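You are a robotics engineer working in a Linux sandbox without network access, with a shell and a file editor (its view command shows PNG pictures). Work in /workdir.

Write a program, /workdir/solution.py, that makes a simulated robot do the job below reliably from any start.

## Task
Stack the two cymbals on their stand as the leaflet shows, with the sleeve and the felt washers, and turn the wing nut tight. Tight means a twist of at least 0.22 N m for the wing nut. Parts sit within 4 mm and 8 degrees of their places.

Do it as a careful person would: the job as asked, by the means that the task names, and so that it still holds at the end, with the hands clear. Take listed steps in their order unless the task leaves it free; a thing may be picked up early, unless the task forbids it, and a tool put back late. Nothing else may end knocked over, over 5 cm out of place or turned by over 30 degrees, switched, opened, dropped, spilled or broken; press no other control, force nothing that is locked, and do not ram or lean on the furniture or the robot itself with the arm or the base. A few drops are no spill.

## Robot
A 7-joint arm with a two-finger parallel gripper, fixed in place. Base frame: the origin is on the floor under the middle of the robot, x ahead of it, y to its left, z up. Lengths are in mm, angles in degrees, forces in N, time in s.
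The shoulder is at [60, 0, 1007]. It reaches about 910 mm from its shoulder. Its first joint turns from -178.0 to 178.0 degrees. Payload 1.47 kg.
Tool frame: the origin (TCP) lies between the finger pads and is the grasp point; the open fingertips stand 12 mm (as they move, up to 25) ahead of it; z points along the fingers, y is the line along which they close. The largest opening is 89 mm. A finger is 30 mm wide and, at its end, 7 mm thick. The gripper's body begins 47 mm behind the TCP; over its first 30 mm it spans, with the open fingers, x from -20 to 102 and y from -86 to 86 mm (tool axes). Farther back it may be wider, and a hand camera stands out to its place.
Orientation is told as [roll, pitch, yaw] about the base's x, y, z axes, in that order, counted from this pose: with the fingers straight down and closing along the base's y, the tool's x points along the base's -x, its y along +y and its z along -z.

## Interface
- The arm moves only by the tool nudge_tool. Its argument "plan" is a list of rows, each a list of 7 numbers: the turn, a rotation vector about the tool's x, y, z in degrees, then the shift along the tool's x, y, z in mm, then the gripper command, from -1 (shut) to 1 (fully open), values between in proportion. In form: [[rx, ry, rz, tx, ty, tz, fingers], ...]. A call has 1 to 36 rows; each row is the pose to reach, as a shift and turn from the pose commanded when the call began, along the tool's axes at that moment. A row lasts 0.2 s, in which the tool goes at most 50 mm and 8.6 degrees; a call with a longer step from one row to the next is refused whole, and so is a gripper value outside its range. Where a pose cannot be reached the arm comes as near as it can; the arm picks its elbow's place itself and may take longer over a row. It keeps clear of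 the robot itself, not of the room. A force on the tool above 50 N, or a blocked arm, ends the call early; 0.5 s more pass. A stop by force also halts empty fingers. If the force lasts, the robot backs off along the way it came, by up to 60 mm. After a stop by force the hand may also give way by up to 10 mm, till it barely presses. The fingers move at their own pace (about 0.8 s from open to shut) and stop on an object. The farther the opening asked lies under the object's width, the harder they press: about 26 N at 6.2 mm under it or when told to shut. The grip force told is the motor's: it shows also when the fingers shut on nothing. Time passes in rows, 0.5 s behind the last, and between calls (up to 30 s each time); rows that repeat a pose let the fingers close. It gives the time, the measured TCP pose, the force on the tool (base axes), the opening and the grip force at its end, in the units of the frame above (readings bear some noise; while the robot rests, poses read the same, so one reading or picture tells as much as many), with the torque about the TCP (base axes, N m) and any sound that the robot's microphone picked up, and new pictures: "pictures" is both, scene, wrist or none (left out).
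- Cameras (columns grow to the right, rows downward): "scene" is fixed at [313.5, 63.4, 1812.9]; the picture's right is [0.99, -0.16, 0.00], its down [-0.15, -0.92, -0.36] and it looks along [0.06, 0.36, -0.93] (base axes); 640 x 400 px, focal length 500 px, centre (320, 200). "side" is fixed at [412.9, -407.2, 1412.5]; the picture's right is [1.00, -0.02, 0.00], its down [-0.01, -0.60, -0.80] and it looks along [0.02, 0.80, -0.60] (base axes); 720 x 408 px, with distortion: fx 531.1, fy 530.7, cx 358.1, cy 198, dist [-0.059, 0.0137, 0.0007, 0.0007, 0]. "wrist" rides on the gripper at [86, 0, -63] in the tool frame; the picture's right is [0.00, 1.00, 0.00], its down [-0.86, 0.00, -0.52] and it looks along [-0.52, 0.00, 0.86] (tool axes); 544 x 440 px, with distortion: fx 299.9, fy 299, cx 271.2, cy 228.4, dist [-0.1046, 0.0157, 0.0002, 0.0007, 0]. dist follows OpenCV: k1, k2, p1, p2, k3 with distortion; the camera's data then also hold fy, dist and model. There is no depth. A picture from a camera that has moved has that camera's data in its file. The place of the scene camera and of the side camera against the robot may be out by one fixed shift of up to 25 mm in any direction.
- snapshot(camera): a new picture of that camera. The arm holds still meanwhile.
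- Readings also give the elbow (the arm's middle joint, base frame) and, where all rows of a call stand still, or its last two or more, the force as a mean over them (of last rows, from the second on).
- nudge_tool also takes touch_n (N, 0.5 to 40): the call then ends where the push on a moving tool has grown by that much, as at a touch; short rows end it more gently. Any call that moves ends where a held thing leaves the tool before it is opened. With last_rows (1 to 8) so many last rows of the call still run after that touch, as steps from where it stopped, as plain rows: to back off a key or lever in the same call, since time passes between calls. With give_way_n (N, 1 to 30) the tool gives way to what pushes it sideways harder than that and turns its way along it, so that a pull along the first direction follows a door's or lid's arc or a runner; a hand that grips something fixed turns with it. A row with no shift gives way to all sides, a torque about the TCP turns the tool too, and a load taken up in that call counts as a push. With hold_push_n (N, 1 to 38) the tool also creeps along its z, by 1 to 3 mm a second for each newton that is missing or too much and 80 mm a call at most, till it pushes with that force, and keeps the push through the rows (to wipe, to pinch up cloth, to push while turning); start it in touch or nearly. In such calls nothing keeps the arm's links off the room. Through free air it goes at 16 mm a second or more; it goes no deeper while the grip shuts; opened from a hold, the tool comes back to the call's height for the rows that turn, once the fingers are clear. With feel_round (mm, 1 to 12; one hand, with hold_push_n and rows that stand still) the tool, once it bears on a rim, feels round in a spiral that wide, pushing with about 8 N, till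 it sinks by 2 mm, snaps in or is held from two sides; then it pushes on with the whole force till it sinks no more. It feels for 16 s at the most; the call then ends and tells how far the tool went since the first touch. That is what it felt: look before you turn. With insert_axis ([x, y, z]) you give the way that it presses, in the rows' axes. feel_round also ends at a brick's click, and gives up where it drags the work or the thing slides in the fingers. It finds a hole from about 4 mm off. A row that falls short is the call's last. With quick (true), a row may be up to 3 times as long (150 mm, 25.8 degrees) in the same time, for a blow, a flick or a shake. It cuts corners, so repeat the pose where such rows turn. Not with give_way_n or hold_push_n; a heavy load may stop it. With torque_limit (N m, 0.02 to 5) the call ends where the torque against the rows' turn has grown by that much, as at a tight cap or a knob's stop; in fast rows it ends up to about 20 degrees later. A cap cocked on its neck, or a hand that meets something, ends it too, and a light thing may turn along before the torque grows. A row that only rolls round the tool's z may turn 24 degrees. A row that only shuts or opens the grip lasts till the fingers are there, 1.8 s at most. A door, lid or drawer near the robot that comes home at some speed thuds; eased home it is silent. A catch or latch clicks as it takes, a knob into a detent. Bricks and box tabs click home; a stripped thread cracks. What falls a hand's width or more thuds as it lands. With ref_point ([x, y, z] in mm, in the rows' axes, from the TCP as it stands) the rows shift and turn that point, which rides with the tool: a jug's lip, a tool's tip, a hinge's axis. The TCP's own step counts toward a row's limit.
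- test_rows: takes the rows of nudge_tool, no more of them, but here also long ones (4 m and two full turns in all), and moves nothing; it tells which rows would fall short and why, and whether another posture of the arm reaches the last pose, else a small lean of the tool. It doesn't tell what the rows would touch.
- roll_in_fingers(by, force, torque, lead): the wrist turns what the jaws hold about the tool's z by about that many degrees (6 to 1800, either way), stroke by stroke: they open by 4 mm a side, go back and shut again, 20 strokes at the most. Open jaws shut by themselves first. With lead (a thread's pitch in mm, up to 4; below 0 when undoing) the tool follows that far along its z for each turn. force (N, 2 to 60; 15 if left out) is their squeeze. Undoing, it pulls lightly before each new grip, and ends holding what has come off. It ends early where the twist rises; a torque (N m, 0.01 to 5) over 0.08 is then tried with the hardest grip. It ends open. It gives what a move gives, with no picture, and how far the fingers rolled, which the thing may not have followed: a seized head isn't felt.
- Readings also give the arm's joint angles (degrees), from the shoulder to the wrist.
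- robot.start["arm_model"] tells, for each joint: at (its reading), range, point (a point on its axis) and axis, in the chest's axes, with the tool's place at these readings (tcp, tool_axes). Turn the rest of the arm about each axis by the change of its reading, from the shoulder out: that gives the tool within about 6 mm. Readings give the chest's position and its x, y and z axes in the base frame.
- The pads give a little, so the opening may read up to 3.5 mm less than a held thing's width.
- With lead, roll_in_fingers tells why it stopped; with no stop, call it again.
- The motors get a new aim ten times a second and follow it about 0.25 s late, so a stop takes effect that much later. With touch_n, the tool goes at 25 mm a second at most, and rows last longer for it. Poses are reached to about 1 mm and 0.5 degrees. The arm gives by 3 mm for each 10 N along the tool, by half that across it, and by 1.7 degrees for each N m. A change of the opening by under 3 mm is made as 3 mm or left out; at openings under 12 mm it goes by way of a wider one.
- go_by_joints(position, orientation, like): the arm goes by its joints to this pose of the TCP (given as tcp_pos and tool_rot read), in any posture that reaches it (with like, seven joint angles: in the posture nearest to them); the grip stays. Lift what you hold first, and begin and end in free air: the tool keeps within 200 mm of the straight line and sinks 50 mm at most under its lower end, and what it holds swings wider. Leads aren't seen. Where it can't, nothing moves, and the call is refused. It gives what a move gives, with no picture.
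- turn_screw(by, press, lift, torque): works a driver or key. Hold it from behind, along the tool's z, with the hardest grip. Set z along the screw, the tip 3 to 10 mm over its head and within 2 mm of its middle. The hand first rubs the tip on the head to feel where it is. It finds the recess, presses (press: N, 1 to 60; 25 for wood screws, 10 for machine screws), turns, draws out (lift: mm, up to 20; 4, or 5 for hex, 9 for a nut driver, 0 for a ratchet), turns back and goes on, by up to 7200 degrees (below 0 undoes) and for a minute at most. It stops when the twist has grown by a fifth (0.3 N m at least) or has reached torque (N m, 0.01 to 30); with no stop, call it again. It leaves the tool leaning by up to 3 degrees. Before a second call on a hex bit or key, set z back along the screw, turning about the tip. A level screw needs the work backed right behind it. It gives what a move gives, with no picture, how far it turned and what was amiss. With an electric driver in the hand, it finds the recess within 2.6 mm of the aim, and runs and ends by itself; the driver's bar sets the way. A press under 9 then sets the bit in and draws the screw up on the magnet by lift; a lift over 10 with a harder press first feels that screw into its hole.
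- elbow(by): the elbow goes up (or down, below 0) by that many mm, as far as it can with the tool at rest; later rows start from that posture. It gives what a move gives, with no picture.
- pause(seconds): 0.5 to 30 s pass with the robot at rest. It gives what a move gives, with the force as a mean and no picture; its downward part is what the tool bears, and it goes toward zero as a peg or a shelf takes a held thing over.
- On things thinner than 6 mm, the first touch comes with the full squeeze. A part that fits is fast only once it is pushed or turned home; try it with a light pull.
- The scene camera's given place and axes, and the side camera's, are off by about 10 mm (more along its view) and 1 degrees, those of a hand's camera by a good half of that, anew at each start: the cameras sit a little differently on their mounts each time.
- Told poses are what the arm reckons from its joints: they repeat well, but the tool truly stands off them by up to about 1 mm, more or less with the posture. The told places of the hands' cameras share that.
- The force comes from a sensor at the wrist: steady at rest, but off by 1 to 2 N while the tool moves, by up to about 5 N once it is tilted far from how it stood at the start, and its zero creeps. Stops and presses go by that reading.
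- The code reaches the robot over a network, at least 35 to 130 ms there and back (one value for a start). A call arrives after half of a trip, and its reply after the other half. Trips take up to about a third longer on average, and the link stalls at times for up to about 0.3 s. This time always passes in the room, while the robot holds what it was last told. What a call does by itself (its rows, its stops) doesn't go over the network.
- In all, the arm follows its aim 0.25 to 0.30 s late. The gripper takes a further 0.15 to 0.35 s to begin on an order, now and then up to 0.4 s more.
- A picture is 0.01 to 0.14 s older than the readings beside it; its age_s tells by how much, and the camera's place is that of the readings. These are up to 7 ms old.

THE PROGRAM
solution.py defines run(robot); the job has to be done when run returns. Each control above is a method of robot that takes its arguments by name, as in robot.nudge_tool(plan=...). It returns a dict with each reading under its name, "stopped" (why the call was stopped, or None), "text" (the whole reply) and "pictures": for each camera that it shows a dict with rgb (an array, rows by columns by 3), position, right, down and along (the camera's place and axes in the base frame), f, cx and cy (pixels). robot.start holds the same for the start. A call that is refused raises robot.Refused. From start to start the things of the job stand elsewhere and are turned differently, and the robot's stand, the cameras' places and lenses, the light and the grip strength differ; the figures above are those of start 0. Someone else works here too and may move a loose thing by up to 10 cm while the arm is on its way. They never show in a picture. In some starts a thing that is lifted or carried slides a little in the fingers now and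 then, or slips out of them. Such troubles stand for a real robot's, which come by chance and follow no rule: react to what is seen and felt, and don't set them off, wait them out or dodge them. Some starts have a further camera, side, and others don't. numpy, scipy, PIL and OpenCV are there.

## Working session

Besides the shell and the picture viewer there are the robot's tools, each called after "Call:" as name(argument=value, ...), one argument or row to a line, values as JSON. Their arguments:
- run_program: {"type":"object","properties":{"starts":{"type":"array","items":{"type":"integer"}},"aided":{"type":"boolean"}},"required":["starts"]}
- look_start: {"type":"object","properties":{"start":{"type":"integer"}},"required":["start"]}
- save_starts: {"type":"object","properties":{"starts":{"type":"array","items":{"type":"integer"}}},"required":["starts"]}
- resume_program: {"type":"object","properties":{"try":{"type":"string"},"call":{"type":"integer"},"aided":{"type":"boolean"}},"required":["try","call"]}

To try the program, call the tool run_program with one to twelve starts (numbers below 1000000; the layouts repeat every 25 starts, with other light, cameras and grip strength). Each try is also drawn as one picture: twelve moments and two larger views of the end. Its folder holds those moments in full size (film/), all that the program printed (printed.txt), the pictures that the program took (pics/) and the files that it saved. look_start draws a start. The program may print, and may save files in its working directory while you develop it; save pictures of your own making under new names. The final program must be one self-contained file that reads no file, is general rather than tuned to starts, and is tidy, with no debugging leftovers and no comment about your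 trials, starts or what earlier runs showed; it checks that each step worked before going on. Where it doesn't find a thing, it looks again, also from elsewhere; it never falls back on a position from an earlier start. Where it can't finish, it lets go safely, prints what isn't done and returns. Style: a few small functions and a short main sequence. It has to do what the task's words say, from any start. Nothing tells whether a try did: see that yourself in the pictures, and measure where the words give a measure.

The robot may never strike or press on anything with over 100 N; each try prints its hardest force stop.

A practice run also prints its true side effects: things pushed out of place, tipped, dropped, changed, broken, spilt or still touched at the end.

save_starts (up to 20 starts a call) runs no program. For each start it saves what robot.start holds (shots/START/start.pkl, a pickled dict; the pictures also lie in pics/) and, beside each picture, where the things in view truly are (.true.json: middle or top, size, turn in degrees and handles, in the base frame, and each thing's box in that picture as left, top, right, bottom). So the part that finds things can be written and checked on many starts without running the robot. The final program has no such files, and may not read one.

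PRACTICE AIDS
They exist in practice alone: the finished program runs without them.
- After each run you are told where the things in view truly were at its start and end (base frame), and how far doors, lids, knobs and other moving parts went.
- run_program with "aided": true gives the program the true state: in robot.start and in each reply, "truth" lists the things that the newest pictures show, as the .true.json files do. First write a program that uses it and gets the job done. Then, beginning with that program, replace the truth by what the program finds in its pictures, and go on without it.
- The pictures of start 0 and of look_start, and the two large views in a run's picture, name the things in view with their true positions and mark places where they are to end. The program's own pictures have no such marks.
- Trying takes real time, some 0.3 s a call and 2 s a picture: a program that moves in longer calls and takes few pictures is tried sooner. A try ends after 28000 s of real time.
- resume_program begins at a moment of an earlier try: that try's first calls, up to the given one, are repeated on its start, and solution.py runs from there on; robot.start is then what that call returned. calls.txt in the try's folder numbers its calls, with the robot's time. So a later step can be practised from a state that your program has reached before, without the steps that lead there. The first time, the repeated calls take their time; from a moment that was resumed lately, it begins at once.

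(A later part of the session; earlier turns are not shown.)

```bash
cd /workdir; ls runs/016_start45; grep -n "" runs/016_start45/log.txt | sed -n 30,110p | cut -c1-260
```

```text
004_find_stand.pkl
006_find_stand.pkl
008_find_stand.pkl
010_find_stand.pkl
012_find_stand.pkl
014_find_stand.pkl
016_find_stand.pkl
018_find_stand.pkl
020_find_stand.pkl
022_find_stand.pkl
024_find_stand.pkl
028_survey.pkl
030_survey.pkl
032_survey.pkl
034_survey.pkl
036_survey.pkl
040_locate.pkl
042_locate.pkl
044_locate.pkl
052_thread_on.pkl
calls.txt
film
film.png
log.txt
pics
printed.txt
solution.py
30:recognise 0.80 [669.8  96.7 749.7] tilt 0.4
31:located sleeve [669.7  96.7 749.7] err [-0.3 -0.3  0.7] tilt 0.0/0
32:  45 80s pick_small [670.1  97.3 862.6] tw[0 0 6] F[-0.2, -0.4, 0.7] M-0.01 w20.4/0.0 J[-17  12  60  -1]   | [670.0, 97.0, 771.0] t0 hand [ 0.   0.6 91.6]
33:  46 81s pick_small [670.1  96.4 832.6] tw[0 0 7] F[0.2, -0.5, 0.6] M0.0 w20.4/0.2 J[-17  12  56  -1]   | [670.0, 97.0, 771.0] t0 hand [-0.2 -0.5 61.6]
34:  47 84s pick_small [668.9  96.7 790.8] tw[0 0 7] F[0.0, -0.2, 0.3] M0.0 w20.4/0.1 J[-16  13  51  -1]   | [670.0, 97.0, 771.0] t0 hand [ 1.1 -0.2 19.8]
35:  48 86s pick_small [668.9  96.6 790.6] tw[0 0 6] F[-0.1, -0.5, 0.3] M0.0 w11.2/27.8 J[-16  13  51  -2]   | [670.0, 97.0, 771.0] t0 hand [ 1.1 -0.3 19.6]
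36:  49 88s pick_small [669.1  96.9 816.3] tw[0 0 6] F[0.0, -0.2, 0.4] M-0.01 w11.2/28.3 J[-16  12  54  -1]   | [670.0, 97.0, 797.0] t0 hand [ 0.9 -0.  19.3]
37:  50 89s pick_small [669.4  96.1 861.9] tw[0 0 7] F[-0.1, -0.4, -0.3] M-0.01 w11.2/27.8 J[-17  11  60   0]   | [670.0, 96.0, 842.0] t0 hand [ 0.6  0.1 19.9]
38:  51 93s thread_on [502.3 363.5 977.7] tw[0 0 0] F[-0.1, -0.2, 0.0] M-0.01 w11.2/27.5 J[-5  2 71 -1]   | [503.0, 365.0, 958.0] t0 hand [ 1.5 -0.6 19.7]
39:follow False [503.3 363.  740.5] score 0.74
40:in_hand prior [ 0.8 -0.  40.9] seen [-1.3  0.5 46.2] turn [-0.   6.8 -0. ] score 0.62 prior err [-0.2  0.1  0.8] tilt 0.2/0 seen err [-3.5 -3.2 -4.6] tilt 6.7/0
41:  53 94s thread_on [503.7 362.6 961.1] tw[0 0 0] F[-0.1, -0.3, 0.5] M0.0 w11.2/28.3 J[-5  2 68 -1]   | [504.0, 363.0, 942.0] t0 hand [ 0.4 -0.2 19.1]
42:  54 94s thread_on [501.5 362.1 955.5] tw[0 0 0] F[0.0, 0.1, 0.3] M-0.01 w11.2/27.7 J[-5  2 67 -1]   | [502.0, 363.0, 936.0] t0 hand [ 1.  -0.3 19.5]
43:  55 98s thread_on [502.5 362.6 927.9] tw[0 0 0] F[-0.4, 0.0, -0.3] M0.0 w11.2/27.7 J[-4  2 63 -1] stopped in row 12: the force on the tool changed by as much as was ask  | [503.0, 363.0, 908.0] t0 hand [ 0.6 -0.  19.9]
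44:  56 98s thread_on [502.7 363.  929.7] tw[0 0 0] F[-2.7, 0.2, 0.3] M0.0 w11.2/27.9 J[-4  2 64 -1]   | [503.0, 364.0, 910.0] t0 hand [ 0.9 -0.6 19.7]
45:  57 100s thread_on [502.9 362.7 928.5] tw[0 0 0] F[-2.3, 0.9, -0.6] M0.0 w11.2/27.7 J[-4  2 64 -1] stopped in row 3: the force on the tool changed by as much as was aske  | [503.0, 363.0, 909.0] t0 hand [ 0.3 -0.1 19.5]
46:  58 101s thread_on [503.  363.  929.4] tw[0 0 0] F[-3.6, 0.2, -1.3] M-0.01 w11.2/27.4 J[-4  2 63 -1]   | [503.0, 364.0, 910.0] t0 hand [ 0.6 -0.7 19.4]
47:  59 102s thread_on [503.1 363.  929. ] tw[0 0 0] F[-3.9, -0.6, 0.8] M0.0 w11.2/28.0 J[-4  2 64 -2] stopped in row 2: the force on the tool changed by as much as was aske  | [504.0, 364.0, 909.0] t1 hand [ 1.4 -0.1 20. ]
48:  60 103s thread_on [502.7 363.  929.9] tw[0 0 0] F[-4.6, -0.7, -0.7] M0.0 w11.2/27.7 J[-4  2 63 -1]   | [503.0, 364.0, 910.0] t0 hand [ 0.7 -0.6 19.9]
49:  61 104s thread_on [502.9 363.  929.8] tw[0 0 0] F[-4.6, -1.2, 0.7] M-0.01 w11.2/28.0 J[-4  2 63 -1] stopped in row 2: the force on the tool changed by as much as was aske  | [504.0, 364.0, 910.0] t0 hand [ 1.4 -0.  19.8]
50:  62 105s thread_on [502.5 362.6 930.7] tw[0 1 0] F[-2.9, 0.2, -0.5] M0.0 w11.2/28.2 J[-4  2 62 -1]   | [503.0, 364.0, 911.0] t0 hand [ 1.  -0.8 19.7]
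51:  63 106s thread_on [502.5 362.8 929.3] tw[0 0 0] F[-1.1, 0.1, 0.3] M0.0 w11.2/28.3 J[-4  2 63 -1] stopped in row 3: the force on the tool changed by as much as was aske  | [503.0, 363.0, 909.0] t0 hand [ 0.4  0.1 20.3]
52:  64 108s thread_on [502.3 362.5 930.2] tw[0 0 0] F[-0.9, 2.1, -0.1] M-0.01 w11.2/28.3 J[-4  2 63 -1]   | [503.0, 363.0, 910.0] t0 hand [ 0.7  0.1 20.2]
53:  65 109s thread_on [502.2 362.3 927. ] tw[0 0 0] F[-1.0, 1.7, -0.2] M0.0 w11.2/28.5 J[-4  2 62 -1] stopped in row 3: the force on the tool changed by as much as was aske  | [503.0, 363.0, 907.0] t0 hand [ 1. -0. 20.]
54:  66 110s thread_on [502.5 362.4 928.6] tw[0 0 0] F[-1.5, 3.4, -0.1] M-0.01 w11.2/27.9 J[-4  2 63 -1]   | [503.0, 363.0, 909.0] t0 hand [ 0.8 -0.1 19.6]
55:  67 111s thread_on [502.5 362.3 923.8] tw[0 0 0] F[-1.6, 1.9, -0.6] M-0.01 w11.2/27.7 J[-4  2 62 -2] stopped in row 4: the force on the tool changed by as much as was aske  | [503.0, 363.0, 904.0] t1 hand [ 0.8 -0.1 19.8]
56:  68 112s thread_on [502.6 362.3 925.3] tw[0 0 0] F[-4.2, 3.8, -1.1] M0.0 w11.2/28.3 J[-4  2 63 -1]   | [503.0, 363.0, 905.0] t0 hand [ 0.7 -0.2 20.3]
57:  69 113s thread_on [502.6 362.4 924.8] tw[0 0 0] F[-1.0, 0.6, -0.4] M0.0 w11.2/27.5 J[-4  2 63 -1] stopped in row 2: the force on the tool changed by as much as was aske  | [503.0, 363.0, 905.0] t0 hand [ 0.7 -0.1 19.8]
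58:  70 114s thread_on [503.  362.7 927. ] tw[0 0 0] F[-2.9, 0.0, 0.5] M-0.01 w11.2/27.7 J[-4  2 63 -2]   | [504.0, 364.0, 907.0] t1 hand [ 1.6 -0.3 20. ]
59:  71 116s thread_on [502.7 362.6 917.6] tw[0 0 0] F[-2.2, 0.6, -0.5] M0.0 w11.2/28.0 J[-4  2 62 -2] stopped in row 5: the force on the tool changed by as much as was aske  | [503.0, 363.0, 898.0] t0 hand [ 0.5 -0.  19.6]
60:  72 117s thread_on [502.8 362.9 917.9] tw[0 0 0] F[-6.9, -0.4, 0.5] M0.0 w11.2/28.0 J[-4  2 62 -1]   | [504.0, 364.0, 898.0] t0 hand [ 1.6 -0.1 19.9]
61:  73 118s thread_on [502.8 362.8 917.4] tw[0 0 0] F[-1.3, 0.0, 0.0] M-0.01 w11.2/27.9 J[-4  2 62 -1] stopped in row 3: the force on the tool changed by as much as was aske  | [504.0, 364.0, 898.0] t0 hand [ 1.7 -0.1 19.4]
62:  74 119s thread_on [503.  363.3 919. ] tw[0 0 0] F[-3.6, -1.4, 0.5] M-0.01 w11.2/27.5 J[-4  2 62 -1]   | [504.0, 364.0, 899.0] t1 hand [ 1.3  0.2 20. ]
63:  75 120s thread_on [503.  363.2 918.8] tw[0 0 0] F[-4.1, -1.7, 0.7] M-0.01 w11.2/27.9 J[-4  2 62 -1] stopped in row 2: the force on the tool changed by as much as was aske  | [504.0, 364.0, 899.0] t1 hand [ 1.3  0.1 19.8]
64:  76 122s thread_on [503.1 363.3 919. ] tw[0 0 0] F[-5.9, -2.4, 0.1] M-0.02 w11.2/27.5 J[-4  2 62 -1]   | [504.0, 364.0, 899.0] t1 hand [ 1.2  0.1 20. ]
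65:  77 123s thread_on [503.  363.2 918.2] tw[0 0 0] F[-3.6, -1.3, -0.6] M-0.02 w11.2/27.7 J[-4  2 62 -1] stopped in row 2: the force on the tool changed by as much as was aske  | [504.0, 364.0, 899.0] t1 hand [ 1.3  0.1 19.2]
66:  78 124s thread_on [502.9 363.2 919.5] tw[0 0 0] F[-3.4, -1.0, -0.8] M-0.01 w11.2/28.2 J[-4  1 62 -1]   | [504.0, 364.0, 900.0] t0 hand [ 1.3  0.  19.5]
67:  79 125s thread_on [503.  362.9 919.9] tw[0 0 0] F[-2.3, -0.1, 0.1] M-0.01 w11.2/28.3 J[-4  1 62 -1] stopped in row 2: the force on the tool changed by as much as was aske  | [504.0, 364.0, 900.0] t0 hand [ 1.5 -0.2 19.9]
68:  80 126s thread_on [502.9 362.7 920.2] tw[0 0 0] F[-3.1, 1.2, -0.9] M-0.01 w11.2/27.8 J[-3  2 61 -1]   | [504.0, 364.0, 900.0] t0 hand [ 1.5 -0.2 20.2]
69:  81 127s thread_on [502.8 362.6 920.2] tw[0 0 0] F[-2.5, 0.7, -0.3] M-0.01 w11.2/27.4 J[-3  2 61 -1] stopped in row 3: the force on the tool changed by as much as was aske  | [503.0, 363.0, 900.0] t0 hand [ 0.2 -0.1 20.2]
70:  82 128s thread_on [503.1 362.9 920.4] tw[0 0 0] F[-6.3, 1.6, -0.8] M-0.01 w11.2/27.6 J[-3  1 62 -1]   | [504.0, 364.0, 901.0] t1 hand [ 1.5 -0.3 19.4]
71:  83 129s thread_on [503.  362.9 920.2] tw[0 0 0] F[-1.5, 0.4, -0.7] M-0.01 w11.2/28.2 J[-3  1 62 -1] stopped in row 3: the force on the tool changed by as much as was aske  | [504.0, 364.0, 900.0] t1 hand [ 1.5 -0.2 20.2]
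72:  84 130s thread_on [503.4 363.3 921.1] tw[0 0 0] F[-6.1, -1.8, 0.8] M-0.02 w11.2/28.5 J[-3  2 63 -1]   | [504.0, 364.0, 901.0] t1 hand [ 1.  -0.1 20.1]
73:  85 131s thread_on [503.4 363.2 921.1] tw[ 0 -1  0] F[-4.0, -1.6, 0.7] M-0.01 w11.2/27.8 J[-3  2 63 -1] stopped in row 2: the force on the tool changed by as much as was aske  | [504.0, 364.0, 901.0] t1 hand [ 1.1 -0.1 20.1]
74:  86 132s thread_on [503.3 363.2 921.1] tw[0 0 0] F[-9.3, -1.9, 0.2] M-0.01 w11.2/28.0 J[-3  1 62 -1]   | [504.0, 364.0, 901.0] t1 hand [ 1.  -0.2 20.1]
75:  87 134s thread_on [503.3 363.1 921.2] tw[0 0 0] F[-1.3, -0.6, 0.6] M-0.02 w11.2/27.3 J[-3  1 62 -1] stopped in row 2: the force on the tool changed by as much as was aske  | [504.0, 364.0, 902.0] t1 hand [ 1.1 -0.2 19.2]
76:  88 134s thread_on [503.1 363.5 922.2] tw[0 0 0] F[-4.1, -3.3, 0.9] M-0.01 w11.2/28.1 J[-3  1 63 -1]   | [504.0, 364.0, 902.0] t1 hand [ 1.1  0.2 20.2]
77:  89 136s thread_on [503.1 363.5 921.9] tw[0 0 0] F[-3.2, -2.7, 0.6] M-0.02 w11.2/27.9 J[-3  1 63 -1] stopped in row 2: the force on the tool changed by as much as was aske  | [504.0, 364.0, 902.0] t1 hand [ 1.1  0.2 19.9]
78:  90 137s thread_on [503.1 363.5 921.9] tw[0 0 0] F[-7.1, -4.2, -0.3] M-0.02 w11.2/27.9 J[-3  1 62 -1]   | [504.0, 364.0, 902.0] t1 hand [ 1.   0.1 19.9]
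79:  91 138s thread_on [503.1 363.6 921.8] tw[0 0 0] F[-5.6, -4.1, 1.5] M-0.02 w11.2/27.7 J[-3  1 62 -1] stopped in row 2: the force on the tool changed by as much as was aske  | [504.0, 364.0, 902.0] t1 hand [ 1.   0.3 19.8]
80:  92 139s thread_on [503.2 363.6 921.7] tw[0 0 0] F[-6.0, -5.4, -0.4] M-0.02 w11.2/28.3 J[-3  1 62 -1]   | [504.0, 364.0, 902.0] t1 hand [ 0.9  0.2 19.7]
81:  93 140s thread_on [503.2 363.6 921.3] tw[0 0 0] F[-5.9, -4.2, 1.4] M-0.01 w11.2/28.4 J[-3  1 62 -1] stopped in row 2: the force on the tool changed by as much as was aske  | [504.0, 364.0, 902.0] t1 hand [ 0.9  0.2 19.3]
82:  94 141s thread_on [503.  363.5 921.2] tw[0 1 0] F[-2.4, -3.7, -1.1] M-0.01 w11.2/27.5 J[-3  1 61 -1]   | [504.0, 364.0, 902.0] t0 hand [ 0.9  0.3 19.2]
83:  95 142s thread_on [503.  363.4 920.5] tw[0 0 0] F[-2.1, -2.4, -0.5] M-0.01 w11.2/27.9 J[-3  1 62 -1] stopped in row 2: the force on the tool changed by as much as was aske  | [504.0, 364.0, 901.0] t1 hand [ 1.1  0.2 19.5]
84:  96 143s thread_on [502.6 363.6 921.4] tw[0 1 0] F[-1.7, -2.7, -0.9] M-0.01 w11.2/27.6 J[-3  1 61 -1]   | [503.0, 364.0, 902.0] t0 hand [ 0.4 -0.  19.4]
85:  97 144s thread_on [502.6 363.6 921.9] tw[0 1 0] F[-0.8, -1.1, 0.4] M-0.01 w11.2/27.1 J[-3  1 61 -1] stopped in row 3: the force on the tool changed by as much as was aske  | [503.0, 364.0, 902.0] t0 hand [ 0.4 -0.  19.9]
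86:  98 145s thread_on [502.2 362.6 922.4] tw[0 0 0] F[1.4, 0.8, 0.5] M-0.01 w11.2/28.1 J[-3  1 62 -1]   | [503.0, 363.0, 903.0] t1 hand [ 0.8  0.2 19.4]
87:  99 146s thread_on [502.4 362.8 921. ] tw[0 0 0] F[1.2, 1.1, -0.5] M-0.01 w11.2/28.1 J[-3  1 62 -1] stopped in row 3: the force on the tool changed by as much as was aske  | [503.0, 363.0, 901.0] t1 hand [ 0.6  0.2 20. ]
88:  100 148s thread_on [502.2 362.3 923.4] tw[0 1 0] F[1.6, 4.1, -0.8] M-0.01 w10.8/27.6 J[-3  1 62 -1]   | [503.0, 363.0, 904.0] t0 hand [ 0.9  0.  19.4]
89:  101 149s thread_on [502.3 362.1 923.9] tw[0 1 0] F[1.1, 2.7, -1.0] M-0.01 w10.8/28.4 J[-3  2 61 -1] stopped in row 3: the force on the tool changed by as much as was aske  | [503.0, 363.0, 904.0] t0 hand [ 0.9 -0.1 19.9]
90:  102 150s thread_on [502.4 362.3 925.3] tw[0 0 0] F[1.2, 5.4, -1.6] M-0.01 w10.8/27.9 J[-3  1 62 -1]   | [503.0, 363.0, 906.0] t1 hand [ 0.9 -0.1 19.3]
91:  103 151s thread_on [502.5 362.3 925.1] tw[0 0 0] F[0.1, 0.3, -0.3] M-0.01 w10.8/27.7 J[-3  1 62 -1] stopped in row 2: the force on the tool changed by as much as was aske  | [503.0, 363.0, 905.0] t1 hand [ 0.8 -0.1 20.1]
92:  104 152s thread_on [502.8 362.5 926.6] tw[1 0 0] F[-2.6, 2.2, -0.9] M-0.01 w10.8/28.1 J[-2  2 63 -1]   | [503.0, 363.0, 907.0] t1 hand [ 0.4 -0.1 19.6]
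93:  105 153s thread_on [502.9 362.6 926.8] tw[1 0 0] F[-2.5, 0.8, -0.2] M-0.01 w10.8/28.5 J[-2  2 63 -1] stopped in row 2: the force on the tool changed by as much as was aske  | [504.0, 363.0, 907.0] t1 hand [ 1.1  0.6 19.8]
94:  106 154s thread_on [503.  362.8 927. ] tw[0 0 0] F[-6.1, 2.7, -0.5] M0.0 w10.8/27.9 J[-2  1 63 -1]   | [504.0, 363.0, 907.0] t1 hand [ 1.   0.6 20. ]
95:  107 155s thread_on [503.1 363.  926.2] tw[0 0 0] F[-0.9, 0.2, -0.4] M-0.01 w10.8/27.5 J[-2  1 63 -1] stopped in row 3: the force on the tool changed by as much as was aske  | [504.0, 364.0, 907.0] t1 hand [ 1.4 -0.1 19.2]
96:  108 156s thread_on [503.6 362.2 986.5] tw[0 0 0] F[0.1, -0.6, -0.3] M-0.02 w10.8/28.3 J[-2  1 72 -1]   | [504.0, 363.0, 967.0] t1 hand [ 0.9 -0.3 19.5]
97:SETBACK in put_on the sleeve did not go over the rod
```

```bash
cd /workdir; sed -e 's/stopped in row \([0-9]*\): the force on the tool changed by as much as was ask[e]*/TOUCH\1/' runs/016_start20/log.txt | grep -v "find_stand\|survey \[\|locate \[" | cut -c1-215 | sed -n 1,125p
```

```text
  0 0s __init__ [ 398.9  354.8 1067.1] tw[   0    0 -134] F[0.0, 0.0, 0.0] M0.0 w88.8/0.1 J[   1    0   80 -134]   
  1 1s run [ 398.9  354.8 1067.1] tw[   0    0 -134] F[0.1, 0.0, -0.1] M0.0 w88.8/0.0 J[   2    0   80 -134]   
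  2 4s untwist [ 223.6  451.6 1060.1] tw[0 0 0] F[-0.2, 0.0, 0.3] M0.0 w88.8/0.1 J[14  0 79  0]   
  3 6s look_from [ 244.6  505.6 1051.9] tw[ 0 31  0] F[-0.1, -0.5, 0.1] M-0.01 w88.8/0.1 J[14  4 33 -3]   
  5 8s look_from [ 473.3  346.4 1052.8] tw[ 0 31  0] F[-0.4, 0.0, 0.1] M-0.03 w88.8/0.1 J[ 1  0 33 -1]   
  7 11s look_from [ 589.4   93.4 1052.6] tw[ 0 31  0] F[-0.4, 0.1, 0.1] M-0.03 w88.8/0.1 J[-12  -4  33   3]   
  9 15s look_from [477.8 337.6 984.5] tw[ 0 30  0] F[-0.2, 0.1, 0.2] M-0.02 w88.8/0.1 J[ 3  0 22  0]   
  11 17s look_from [520.9 336.1 969.3] tw[ 21  18 -45] F[-0.2, 0.1, 0.2] M0.0 w88.8/0.0 J[ -7  32  63 -70]   
  13 20s look_from [512.  365.1 956.6] tw[  0   0 -70] F[0.0, 0.3, 0.3] M0.0 w88.8/0.1 J[ -6   2  68 -72]   
  15 23s look_from [511.4 366.2 956.8] tw[   0    0 -140] F[0.1, -0.3, 0.0] M0.01 w88.8/0.1 J[   2    0   68 -140]   
  17 27s look_from [512.3 366.6 957.3] tw[0 0 0] F[0.1, 0.2, 0.1] M0.0 w88.8/0.0 J[-16   7  69  -4]   
  19 31s look_from [511.9 365.2 957.3] tw[  0   0 140] F[0.1, 0.0, 0.3] M0.0 w88.8/0.1 J[-37  16  70 130]   
  21 34s look_from [512.2 366.7 956.9] tw[ 0  0 70] F[0.2, 0.1, 0.0] M0.0 w88.8/0.1 J[-26  11  69  63]   
  23 36s look_from [483.4 380.7 969.3] tw[-20  19  45] F[0.0, 0.0, -0.2] M-0.01 w88.8/0.1 J[-28 -22  59  64]   
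stand [503.3 363.8 741. ] mount [ 0.1 -0.2 -0.1 -0.2  0.3  1.2]
== sleeve
  25 40s look_from [  60.8  538.9 1052.5] tw[ 0 31  0] F[-0.2, -0.4, -0.1] M-0.02 w88.8/0.1 J[-12  -4  32   3]   
  27 42s look_from [ 288.   488.8 1051.9] tw[ 0 31  0] F[0.4, 0.1, 0.2] M0.02 w88.8/0.2 J[-20  -6  33   4]   
  29 44s look_from [ 472.7  345.7 1052.4] tw[ 0 31  0] F[0.3, -0.7, 0.2] M0.04 w88.8/0.0 J[-32 -11  34   8]   
  31 47s look_from [ 580.1  141.2 1053.1] tw[ 0 31  0] F[0.1, -0.2, 0.4] M0.02 w88.8/0.0 J[-42 -17  34  12]   
  33 49s look_from [ 590.5  -93.9 1051.2] tw[ 0 31  0] F[0.2, -0.4, 0.2] M0.01 w88.8/0.0 J[-55 -23  36  16]   
survey large c[289. 594. 810.] small c[768. 181. 809.] sleeve[671.  97. 750.] red fel[258. 371. 741.] first b[140. 495. 749.] second [236. 474. 748.] wing nu[746.  83. 750.]
  35 64s look_from [ 590.3  -94.6 1051.3] tw[ 0 31  0] F[0.1, -0.1, 0.2] M0.0 w88.8/0.1 J[-54 -24  36  17]   
  36 66s untwist [ 533.7   75.9 1060.4] tw[0 0 0] F[0.1, 0.0, 0.1] M0.0 w88.8/0.0 J[-10   0  78   0]   
  37 70s look_from [670.8  97.6 869.8] tw[  0   0 -70] F[0.5, 0.1, 0.1] M0.01 w88.8/0.1 J[ -2   2  61 -71]   
  39 73s look_from [670.3  98.  870.2] tw[0 0 0] F[0.2, -0.1, 0.0] M0.0 w88.8/0.1 J[-16  10  60  -6]   
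  41 76s look_from [671.1  96.9 869.5] tw[ 0  0 70] F[0.2, -0.3, -0.2] M0.0 w88.8/0.0 J[-27  18  62  59]   
recognise 0.80 [670.2  97.6 749.8] tilt 0.2
located sleeve [670.1  97.6 749.8] err [0.1 0.6 0.8] tilt 0.0/0
  43 82s pick_small [670.1  97.6 862.1] tw[ 0  0 -6] F[0.3, -0.3, -0.1] M-0.01 w20.8/0.1 J[-17  11  60 -13]   | [670.0, 97.0, 771.0] t0 hand [-0.1  0.1 91.1]
  44 83s pick_small [670.   97.2 832.1] tw[ 0  0 -7] F[-0.1, 0.0, -0.5] M0.01 w20.8/0.2 J[-16  12  56 -14]   | [670.0, 97.0, 771.0] t0 hand [-0.2  0.3 61.1]
  45 87s pick_small [670.4  98.1 791.5] tw[ 0  0 -6] F[0.0, -0.3, 0.0] M0.0 w20.8/0.1 J[-15  13  51 -14]   | [670.0, 97.0, 771.0] t0 hand [-0.7  1.  20.5]
  46 88s pick_small [670.3  98.2 792.6] tw[ 0  0 -6] F[0.2, -0.2, 0.2] M0.0 w10.5/23.4 J[-15  13  51 -14]   | [670.0, 98.0, 771.0] t0 hand [-0.4  0.2 21.6]
  47 91s pick_small [670.3  97.8 817.7] tw[ 0  0 -6] F[0.2, -0.2, -0.2] M-0.01 w10.5/24.2 J[-16  12  54 -13]   | [670.0, 98.0, 796.0] t0 hand [-0.3 -0.2 21.7]
  48 92s pick_small [670.8  98.6 862.8] tw[ 0  0 -7] F[-0.3, 0.2, -0.2] M-0.01 w10.5/23.9 J[-16  11  60 -13]   | [670.0, 98.0, 841.0] t0 hand [-0.9  0.3 21.8]
  49 96s thread_on [503.6 364.1 981.5] tw[0 0 0] F[-0.1, 0.0, -0.3] M-0.01 w10.5/23.4 J[-7  3 71 -2]   | [503.0, 364.0, 960.0] t0 hand [-0.6 -0.2 21.5]
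follow False [503.3 363.9 741. ] score 0.76
in_hand prior [-0.4  0.  42.8] seen [-2.3  0.  48.2] turn [-1.1  8.6  0.1] score 0.63 prior err [0.2 0.  0.7] tilt 0.3/0 seen err [-4.1 -2.9 -5. ] tilt 8.7/0
  51 97s thread_on [503.7 364.  962.6] tw[0 0 0] F[-0.1, -0.1, -0.3] M-0.01 w10.5/24.2 J[-6  2 68 -2]   | [503.0, 364.0, 941.0] t0 hand [-0.6 -0.4 21.6]
  52 99s thread_on [504.  362.7 958.9] tw[0 0 0] F[0.0, -0.2, -0.3] M-0.01 w10.5/23.6 J[-6  3 68 -2]   | [503.0, 363.0, 937.0] t0 hand [-0.5 -0.7 21.9]
  53 102s thread_on [503.5 364.4 923.6] tw[0 0 0] F[0.1, -0.1, 0.2] M0.0 w10.5/24.1 J[-6  3 62 -1] TOUCH14  | [503.0, 364.0, 902.0] t0 hand [-0.7 -0.  21.6]
  54 103s thread_on [504.2 364.1 924.7] tw[0 0 0] F[-0.7, -0.7, -0.5] M-0.01 w10.5/23.8 J[-6  2 63 -2]   | [504.0, 364.0, 903.0] t0 hand [-0.3 -0.1 21.7]
  55 105s thread_on [504.2 364.2 923.3] tw[0 0 0] F[-0.1, -0.4, 0.0] M-0.01 w10.5/23.8 J[-6  2 62 -2] TOUCH3  | [504.0, 364.0, 902.0] t0 hand [-0.3  0.  21.3]
  56 106s thread_on [504.2 364.1 924.2] tw[0 0 0] F[-1.5, -1.8, -0.9] M-0.01 w10.5/23.7 J[-6  2 63 -1]   | [504.0, 364.0, 903.0] t0 hand [-0.2 -0.  21.2]
  57 107s thread_on [504.  364.3 924.2] tw[0 0 0] F[-1.2, -0.7, -0.2] M-0.01 w10.5/23.4 J[-6  2 63 -2] TOUCH2  | [503.0, 364.0, 903.0] t0 hand [-1.  -0.4 21.2]
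  58 108s thread_on [503.7 364.5 924.9] tw[0 0 0] F[-1.4, -2.5, -1.2] M0.0 w10.5/24.7 J[-6  2 63 -1]   | [503.0, 364.0, 903.0] t0 hand [-0.8 -0.1 21.9]
  59 109s thread_on [503.7 364.4 924.9] tw[0 0 0] F[-0.7, -1.0, -0.5] M0.0 w10.5/23.8 J[-6  2 63 -1] TOUCH2  | [503.0, 364.0, 903.0] t0 hand [-0.8 -0.1 21.9]
  60 110s thread_on [503.2 364.4 926.5] tw[0 0 0] F[0.3, -1.9, -0.6] M-0.01 w10.5/23.4 J[-6  3 62 -2]   | [503.0, 364.0, 905.0] t0 hand [-0.6  0.3 21.5]
  61 111s thread_on [503.1 364.4 924.6] tw[0 0 0] F[0.7, -1.2, -0.7] M-0.01 w10.5/23.9 J[-6  3 62 -2] TOUCH3  | [503.0, 364.0, 903.0] t0 hand [-0.4  0.3 21.6]
  62 112s thread_on [503.1 364.4 927.3] tw[0 0 0] F[1.3, -0.8, 0.0] M-0.01 w10.5/23.7 J[-6  2 63 -1]   | [503.0, 364.0, 906.0] t0 hand [-0.3  0.2 21.3]
  63 114s thread_on [503.  363.8 919.5] tw[0 0 0] F[0.6, 0.4, -0.3] M-0.01 w10.5/23.4 J[-6  2 62 -2] TOUCH4  | [502.0, 364.0, 898.0] t0 hand [-0.6 -0.8 21.5]
  64 115s thread_on [503.8 363.6 921.4] tw[0 0 0] F[0.1, -0.2, -0.2] M0.0 w10.5/24.0 J[-6  2 63 -2]   | [503.0, 363.0, 900.0] t0 hand [-0.9 -0.  21.4]
  65 118s thread_on [503.9 363.6 888.6] tw[0 0 0] F[-0.1, -0.1, 0.4] M0.01 w10.5/24.2 J[-5  3 57 -2] TOUCH12  | [503.0, 363.0, 867.0] t0 hand [-1.2  0.  21.6]
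  66 120s let_go [503.9 363.6 888.6] tw[0 0 0] F[0.1, 0.0, -0.1] M0.01 w26.7/0.1 J[-5  3 57 -2]   | [503.0, 363.0, 867.0] t0 hand [-1.2  0.  21.6]
  67 121s let_go [503.5 362.3 928. ] tw[0 0 0] F[0.0, 0.3, -0.4] M0.0 w26.7/0.0 J[-5  2 63 -2]   | [503.0, 363.0, 867.0] t0 hand [-0.2 -0.5 61. ]
== sleeve
  68 124s look_from [504.4 364.7 973.1] tw[  0   0 -70] F[0.3, 0.3, 0.6] M0.0 w88.3/0.3 J[  5  -2  70 -69]   
  70 126s look_from [503.  363.4 969.9] tw[0 0 0] F[-0.1, 0.0, 0.1] M0.01 w88.3/0.1 J[-6  2 69 -1]   
  72 129s look_from [502.5 364.5 970.7] tw[ 0  0 70] F[0.0, 0.1, -0.3] M-0.01 w88.3/0.1 J[-14   5  70  67]   
recognise 0.46 [504.1 363.6 846.9] tilt 1.4
located sleeve [504.  363.6 846.9] err [1.  0.6 1.9] tilt 0.0/0
== red felt
  74 136s look_from [258.  369.  861.1] tw[  0   0 -71] F[0.1, 0.0, 0.2] M0.0 w88.3/0.2 J[  0   0  44 -70]   
  76 138s look_from [257.4 370.9 861. ] tw[0 0 0] F[-0.1, -0.2, -0.3] M0.0 w88.3/0.1 J[ 2  0 44  0]   
  78 141s look_from [257.9 370.6 859.6] tw[ 0  0 70] F[-0.1, -0.3, 0.0] M0.0 w88.3/0.2 J[ 4  0 44 70]   
recognise 0.88 [257.3 370.4 741.6] tilt 1.5
located red felt [257.2 370.2 741.6] err [0.2 0.2 1.6] tilt 0.0/0
  80 147s pick_small [257.2 369.3 838.3] tw[0 0 5] F[0.1, 0.0, -0.6] M-0.01 w46.7/0.1 J[-1  0 40  6]   | [257.0, 370.0, 746.0] t0 hand [ 0.6 -0.9 92.3]
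  81 148s pick_small [256.8 371.2 792.8] tw[0 0 6] F[0.1, -0.1, 0.0] M0.0 w46.7/0.1 J[-1  0 32  6]   | [305.0, 354.0, 746.0] t1 hand [12.3 49.6 46.9]
  82 151s pick_small [257.1 370.2 767.8] tw[0 0 6] F[0.1, 0.1, 0.0] M0.0 w46.7/0.0 J[-4  2 28  4]   | [328.0, 346.0, 746.0] t0 hand [19.2 72.6 21.4]
  83 152s pick_small [257.1 370.1 767.8] tw[0 0 6] F[0.1, 0.1, 0.0] M0.0 w28.9/0.2 J[-4  2 28  4]   | [328.0, 346.0, 746.0] t0 hand [19.2 72.5 21.4]
  84 154s pick_small [257.1 370.1 767.8] tw[0 0 6] F[0.1, 0.1, -0.1] M0.0 w46.7/0.0 J[-4  2 28  4]   | [328.0, 346.0, 746.0] t0 hand [19.2 72.5 21.4]
  85 155s pick_small [256.4 369.8 838.1] tw[0 0 6] F[0.2, 0.0, -0.2] M0.01 w46.7/0.0 J[-4  0 40  6]   | [328.0, 346.0, 746.0] t0 hand [20.4 72.3 92.4]
SETBACK in put_on the fingers did not get the red felt
== red felt
  86 160s look_from [258.1 370.4 861.7] tw[  0   0 -70] F[0.1, 0.2, 0.0] M0.0 w88.8/0.0 J[-10   0  44 -70]   
  88 162s look_from [256.9 370.5 861.4] tw[0 0 0] F[-0.1, 0.0, 0.2] M0.0 w88.8/0.0 J[-7  0 44  0]   
  90 165s look_from [257.1 370.4 862.4] tw[ 0  0 70] F[0.0, 0.2, 0.3] M-0.01 w88.8/0.0 J[-4  0 44 70]   
recognise 0.00 [239.6 393.6 767.7] tilt 86.9
SETBACK in locate the red felt was not where it was expected
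SETBACK in put_on the red felt was not where it was expected
== red felt
  92 170s look_from [ -26.4  610.9 1052.4] tw[ 0 31  0] F[0.0, -0.3, 0.0] M-0.01 w88.8/0.0 J[11 -2 34  1]   
  94 172s look_from [ 241.7  592.2 1051.5] tw[ 0 31  0] F[0.0, -0.1, -0.1] M-0.01 w88.8/0.0 J[ 2  0 35  0]   
  96 175s look_from [ 473.6  460.8 1052.7] tw[ 0 31  0] F[0.0, -0.1, -0.2] M-0.01 w88.8/0.0 J[-8  1 35 -1]   
  98 177s look_from [ 629.3  241.8 1051.5] tw[ 0 31  0] F[0.2, 0.4, -0.2] M-0.02 w88.8/0.1 J[-18   4  35  -2]   
  100 179s look_from [ 677.3  -21.8 1051.9] tw[ 0 31  0] F[0.2, 0.4, -0.4] M-0.02 w88.8/0.0 J[-28   5  35  -4]   
survey large c[288. 595. 809.] small c[769. 181. 809.] red fel[331. 347. 742.] first b[237. 472. 747.] second [138. 493. 744.] wing nu[746.  83. 763.]
  102 194s look_from [331.8 348.1 886.9] tw[  0   0 -70] F[0.2, 0.1, 0.3] M0.0 w88.8/0.0 J[ -4   0  50 -70]   
  104 197s look_from [330.6 346.4 886.5] tw[0 0 0] F[0.0, 0.0, -0.1] M0.0 w88.8/0.1 J[-3  0 49  0]   
  106 199s look_from [330.5 346.8 886.8] tw[ 0  0 70] F[-0.1, -0.1, -0.6] M-0.01 w88.8/0.1 J[-2  0 49 70]   
recognise 0.88 [329.1 346.7 740.7] tilt 1.8
located red felt [328.9 346.6 740.7] err [0.9 0.6 0.7] tilt 0.0/0
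  108 205s pick_small [329.  347.5 838.2] tw[0 0 6] F[0.1, 0.3, -0.3] M0.0 w46.7/0.0 J[-7  1 41  5]   | [328.0, 346.0, 746.0] t0 hand [-1.8  0.1 92.2]
  109 206s pick_small [329.2 346.3 791.5] tw[0 0 6] F[0.6, -0.3, 0.0] M-0.01 w46.7/0.0 J[-7  3 33  4]   | [328.0, 346.0, 746.0] t0 hand [-1.  -0.6 45.5]
  110 209s pick_small [328.1 346.7 766.4] tw[0 0 6] F[-0.1, 0.0, 0.0] M0.01 w46.7/0.0 J[-9  5 29  2]   | [328.0, 346.0, 746.0] t0 hand [-0.6  0.4 20.4]
  111 210s pick_small [328.2 346.8 766.7] tw[0 0 6] F[-0.1, -0.1, 0.3] M0.0 w32.1/6.6 J[-9  5 29  2]   | [328.0, 347.0, 746.0] t0 hand [-0.  -0.2 20.7]
  112 213s pick_small [327.7 346.  792.3] tw[0 0 6] F[0.1, -0.3, -0.4] M-0.01 w32.1/7.0 J[-10   4  33   3]   | [328.0, 346.0, 771.0] t0 hand [ 0.2  0.3 21.3]
  113 214s pick_small [329.4 346.5 836.8] tw[0 0 6] F[0.1, -0.1, 0.1] M0.0 w32.1/7.0 J[-10   2  40   5]   | [329.0, 347.0, 816.0] t0 hand [ 0.  -0.6 20.8]
  114 216s thread_on [503.8 364.  963.6] tw[0 0 0] F[0.0, -0.2, 0.0] M0.0 w32.1/6.9 J[-16   6  69  -4]   | [504.0, 364.0, 943.0] t0 hand [ 0.2  0.1 20.6]
follow False [503.3 363.9 741. ] score 0.70
in_hand prior [ 0.3  0.  26. ] seen [-3.9 -0.2 29.1] turn [-1.2  0.5 -0.1] score 0.43 prior err [1.  0.2 1.6] tilt 0.1/0 seen err [-2.5 -2.2 -1.5] tilt 1.4/0
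  116 218s thread_on [502.8 364.6 946.6] tw[0 0 0] F[0.0, -0.3, 0.0] M-0.01 w32.1/6.7 J[-15   6  66  -4]   | [503.0, 365.0, 926.0] t0 hand [ 0.4 -0.2 20.6]
  117 218s thread_on [503.4 363.3 941.5] tw[0 0 0] F[0.3, -0.3, -0.2] M0.0 w32.1/6.7 J[-15   6  66  -4]   | [503.0, 363.0, 921.0] t0 hand [-0.5 -0.  20.5]
  118 221s thread_on [502.6 364.3 915.8] tw[0 0 0] F[0.0, 0.4, 1.0] M0.01 w32.1/6.7 J[-15   7  62  -4] TOUCH11  | [502.0, 364.0, 895.0] t0 hand [-0.7 -0.1 20.8]
  119 222s thread_on [504.6 363.3 917.4] tw[0 0 0] F[0.1, 0.0, 0.0] M0.0 w32.1/6.8 J[-15   7  62  -4]   | [504.0, 363.0, 897.0] t0 hand [-0.7 -0.1 20.4]
  120 224s thread_on [504.6 363.4 915.7] tw[0 0 0] F[-0.2, -0.1, 0.7] M0.0 w32.1/6.4 J[-15   7  62  -4] TOUCH3  | [504.0, 363.0, 895.0] t0 hand [-0.8 -0.  20.7]
  121 225s thread_on [503.3 364.4 917.6] tw[0 0 0] F[0.0, 0.0, -0.2] M0.0 w32.1/6.9 J[-15   6  62  -4]   | [503.0, 365.0, 897.0] t0 hand [ 0.1 -0.6 20.6]
  122 226s thread_on [503.6 364.4 915.6] tw[0 0 0] F[0.3, -0.1, 0.3] M-0.01 w32.1/6.7 J[-14   6  62  -4] TOUCH3  | [504.0, 364.0, 895.0] t1 hand [ 0.   0.6 20.6]
  123 227s thread_on [502.2 364.5 916.8] tw[0 0 0] F[-0.1, 0.0, -0.3] M0.0 w32.1/7.0 J[-14   6  62  -4]   | [502.0, 365.0, 896.0] t1 hand [ 0.1 -0.5 20.8]
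  124 228s thread_on [502.6 364.6 915.8] tw[0 0 0] F[0.1, -0.2, 0.3] M0.0 w32.1/6.6 J[-14   6  62  -4] TOUCH3  | [503.0, 365.0, 895.0] t1 hand [ 0.5 -0.  20.8]
  125 229s thread_on [502.4 363.5 917.7] tw[0 0 0] F[-0.1, -0.2, -0.5] M0.0 w32.1/6.7 J[-14   6  62  -4]   | [502.0, 364.0, 897.0] t1 hand [-0.1 -0.6 20.7]
  126 230s thread_on [502.8 363.5 915.5] tw[0 0 0] F[0.0, 0.3, 0.7] M0.0 w32.1/6.9 J[-14   6  61  -4] TOUCH3  | [502.0, 364.0, 895.0] t1 hand [-0.3 -0.9 20.5]
  127 232s thread_on [502.4 363.6 916.6] tw[0 0 0] F[0.0, 0.1, -0.3] M0.0 w32.1/6.5 J[-14   6  62  -4]   | [502.0, 363.0, 896.0] t1 hand [-0.7  0.2 20.6]
  128 233s thread_on [502.4 363.1 915.7] tw[0 0 0] F[0.1, 0.1, 0.4] M0.0 w32.1/6.9 J[-14   6  61  -4] TOUCH3  | [502.0, 363.0, 895.0] t1 hand [-0.4 -0.1 20.7]
  129 234s thread_on [503.3 362.7 917.3] tw[0 0 0] F[0.1, -0.1, -0.5] M-0.01 w32.1/7.0 J[-14   6  62  -4]   | [503.0, 363.0, 897.0] t1 hand [-0.1 -0.4 20.3]
  130 238s thread_on [503.6 363.2 881.7] tw[0 0 0] F[-0.1, -0.1, 0.5] M0.0 w32.1/6.6 J[-14   7  57  -5] TOUCH13  | [503.0, 363.0, 861.0] t1 hand [-0.6 -0.2 20.7]
  131 239s let_go [503.6 363.2 881.7] tw[0 0 0] F[0.1, 0.0, -0.3] M0.0 w47.5/0.2 J[-14   7  57  -5]   | [503.0, 363.0, 861.0] t0 hand [-0.6 -0.2 20.7]
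  132 240s let_go [503.  362.6 921.1] tw[0 0 0] F[0.1, 0.5, -0.5] M-0.01 w47.5/0.1 J[-14   6  62  -4]   | [503.0, 363.0, 861.0] t0 hand [ 0.1 -0.2 60.1]
== red felt
  133 244s look_from [504.1 363.7 972.4] tw[  0   0 -70] F[0.0, 0.0, -0.2] M-0.01 w88.8/0.1 J[ -3   1  70 -71]   
  135 247s look_from [503.9 363.5 970.2] tw[0 0 0] F[0.1, -0.1, -0.2] M-0.01 w88.8/0.0 J[-13   5  69  -3]   
  137 250s look_from [503.2 364.  970.4] tw[ 0  0 70] F[0.1, -0.2, -0.3] M-0.01 w88.8/0.1 J[-24  10  70  64]   
recognise 0.74 [504.  363.9 856.3] tilt 1.6
located red felt [503.8 363.8 856.1] err [0.8 0.8 1.1] tilt 0.0/0
```

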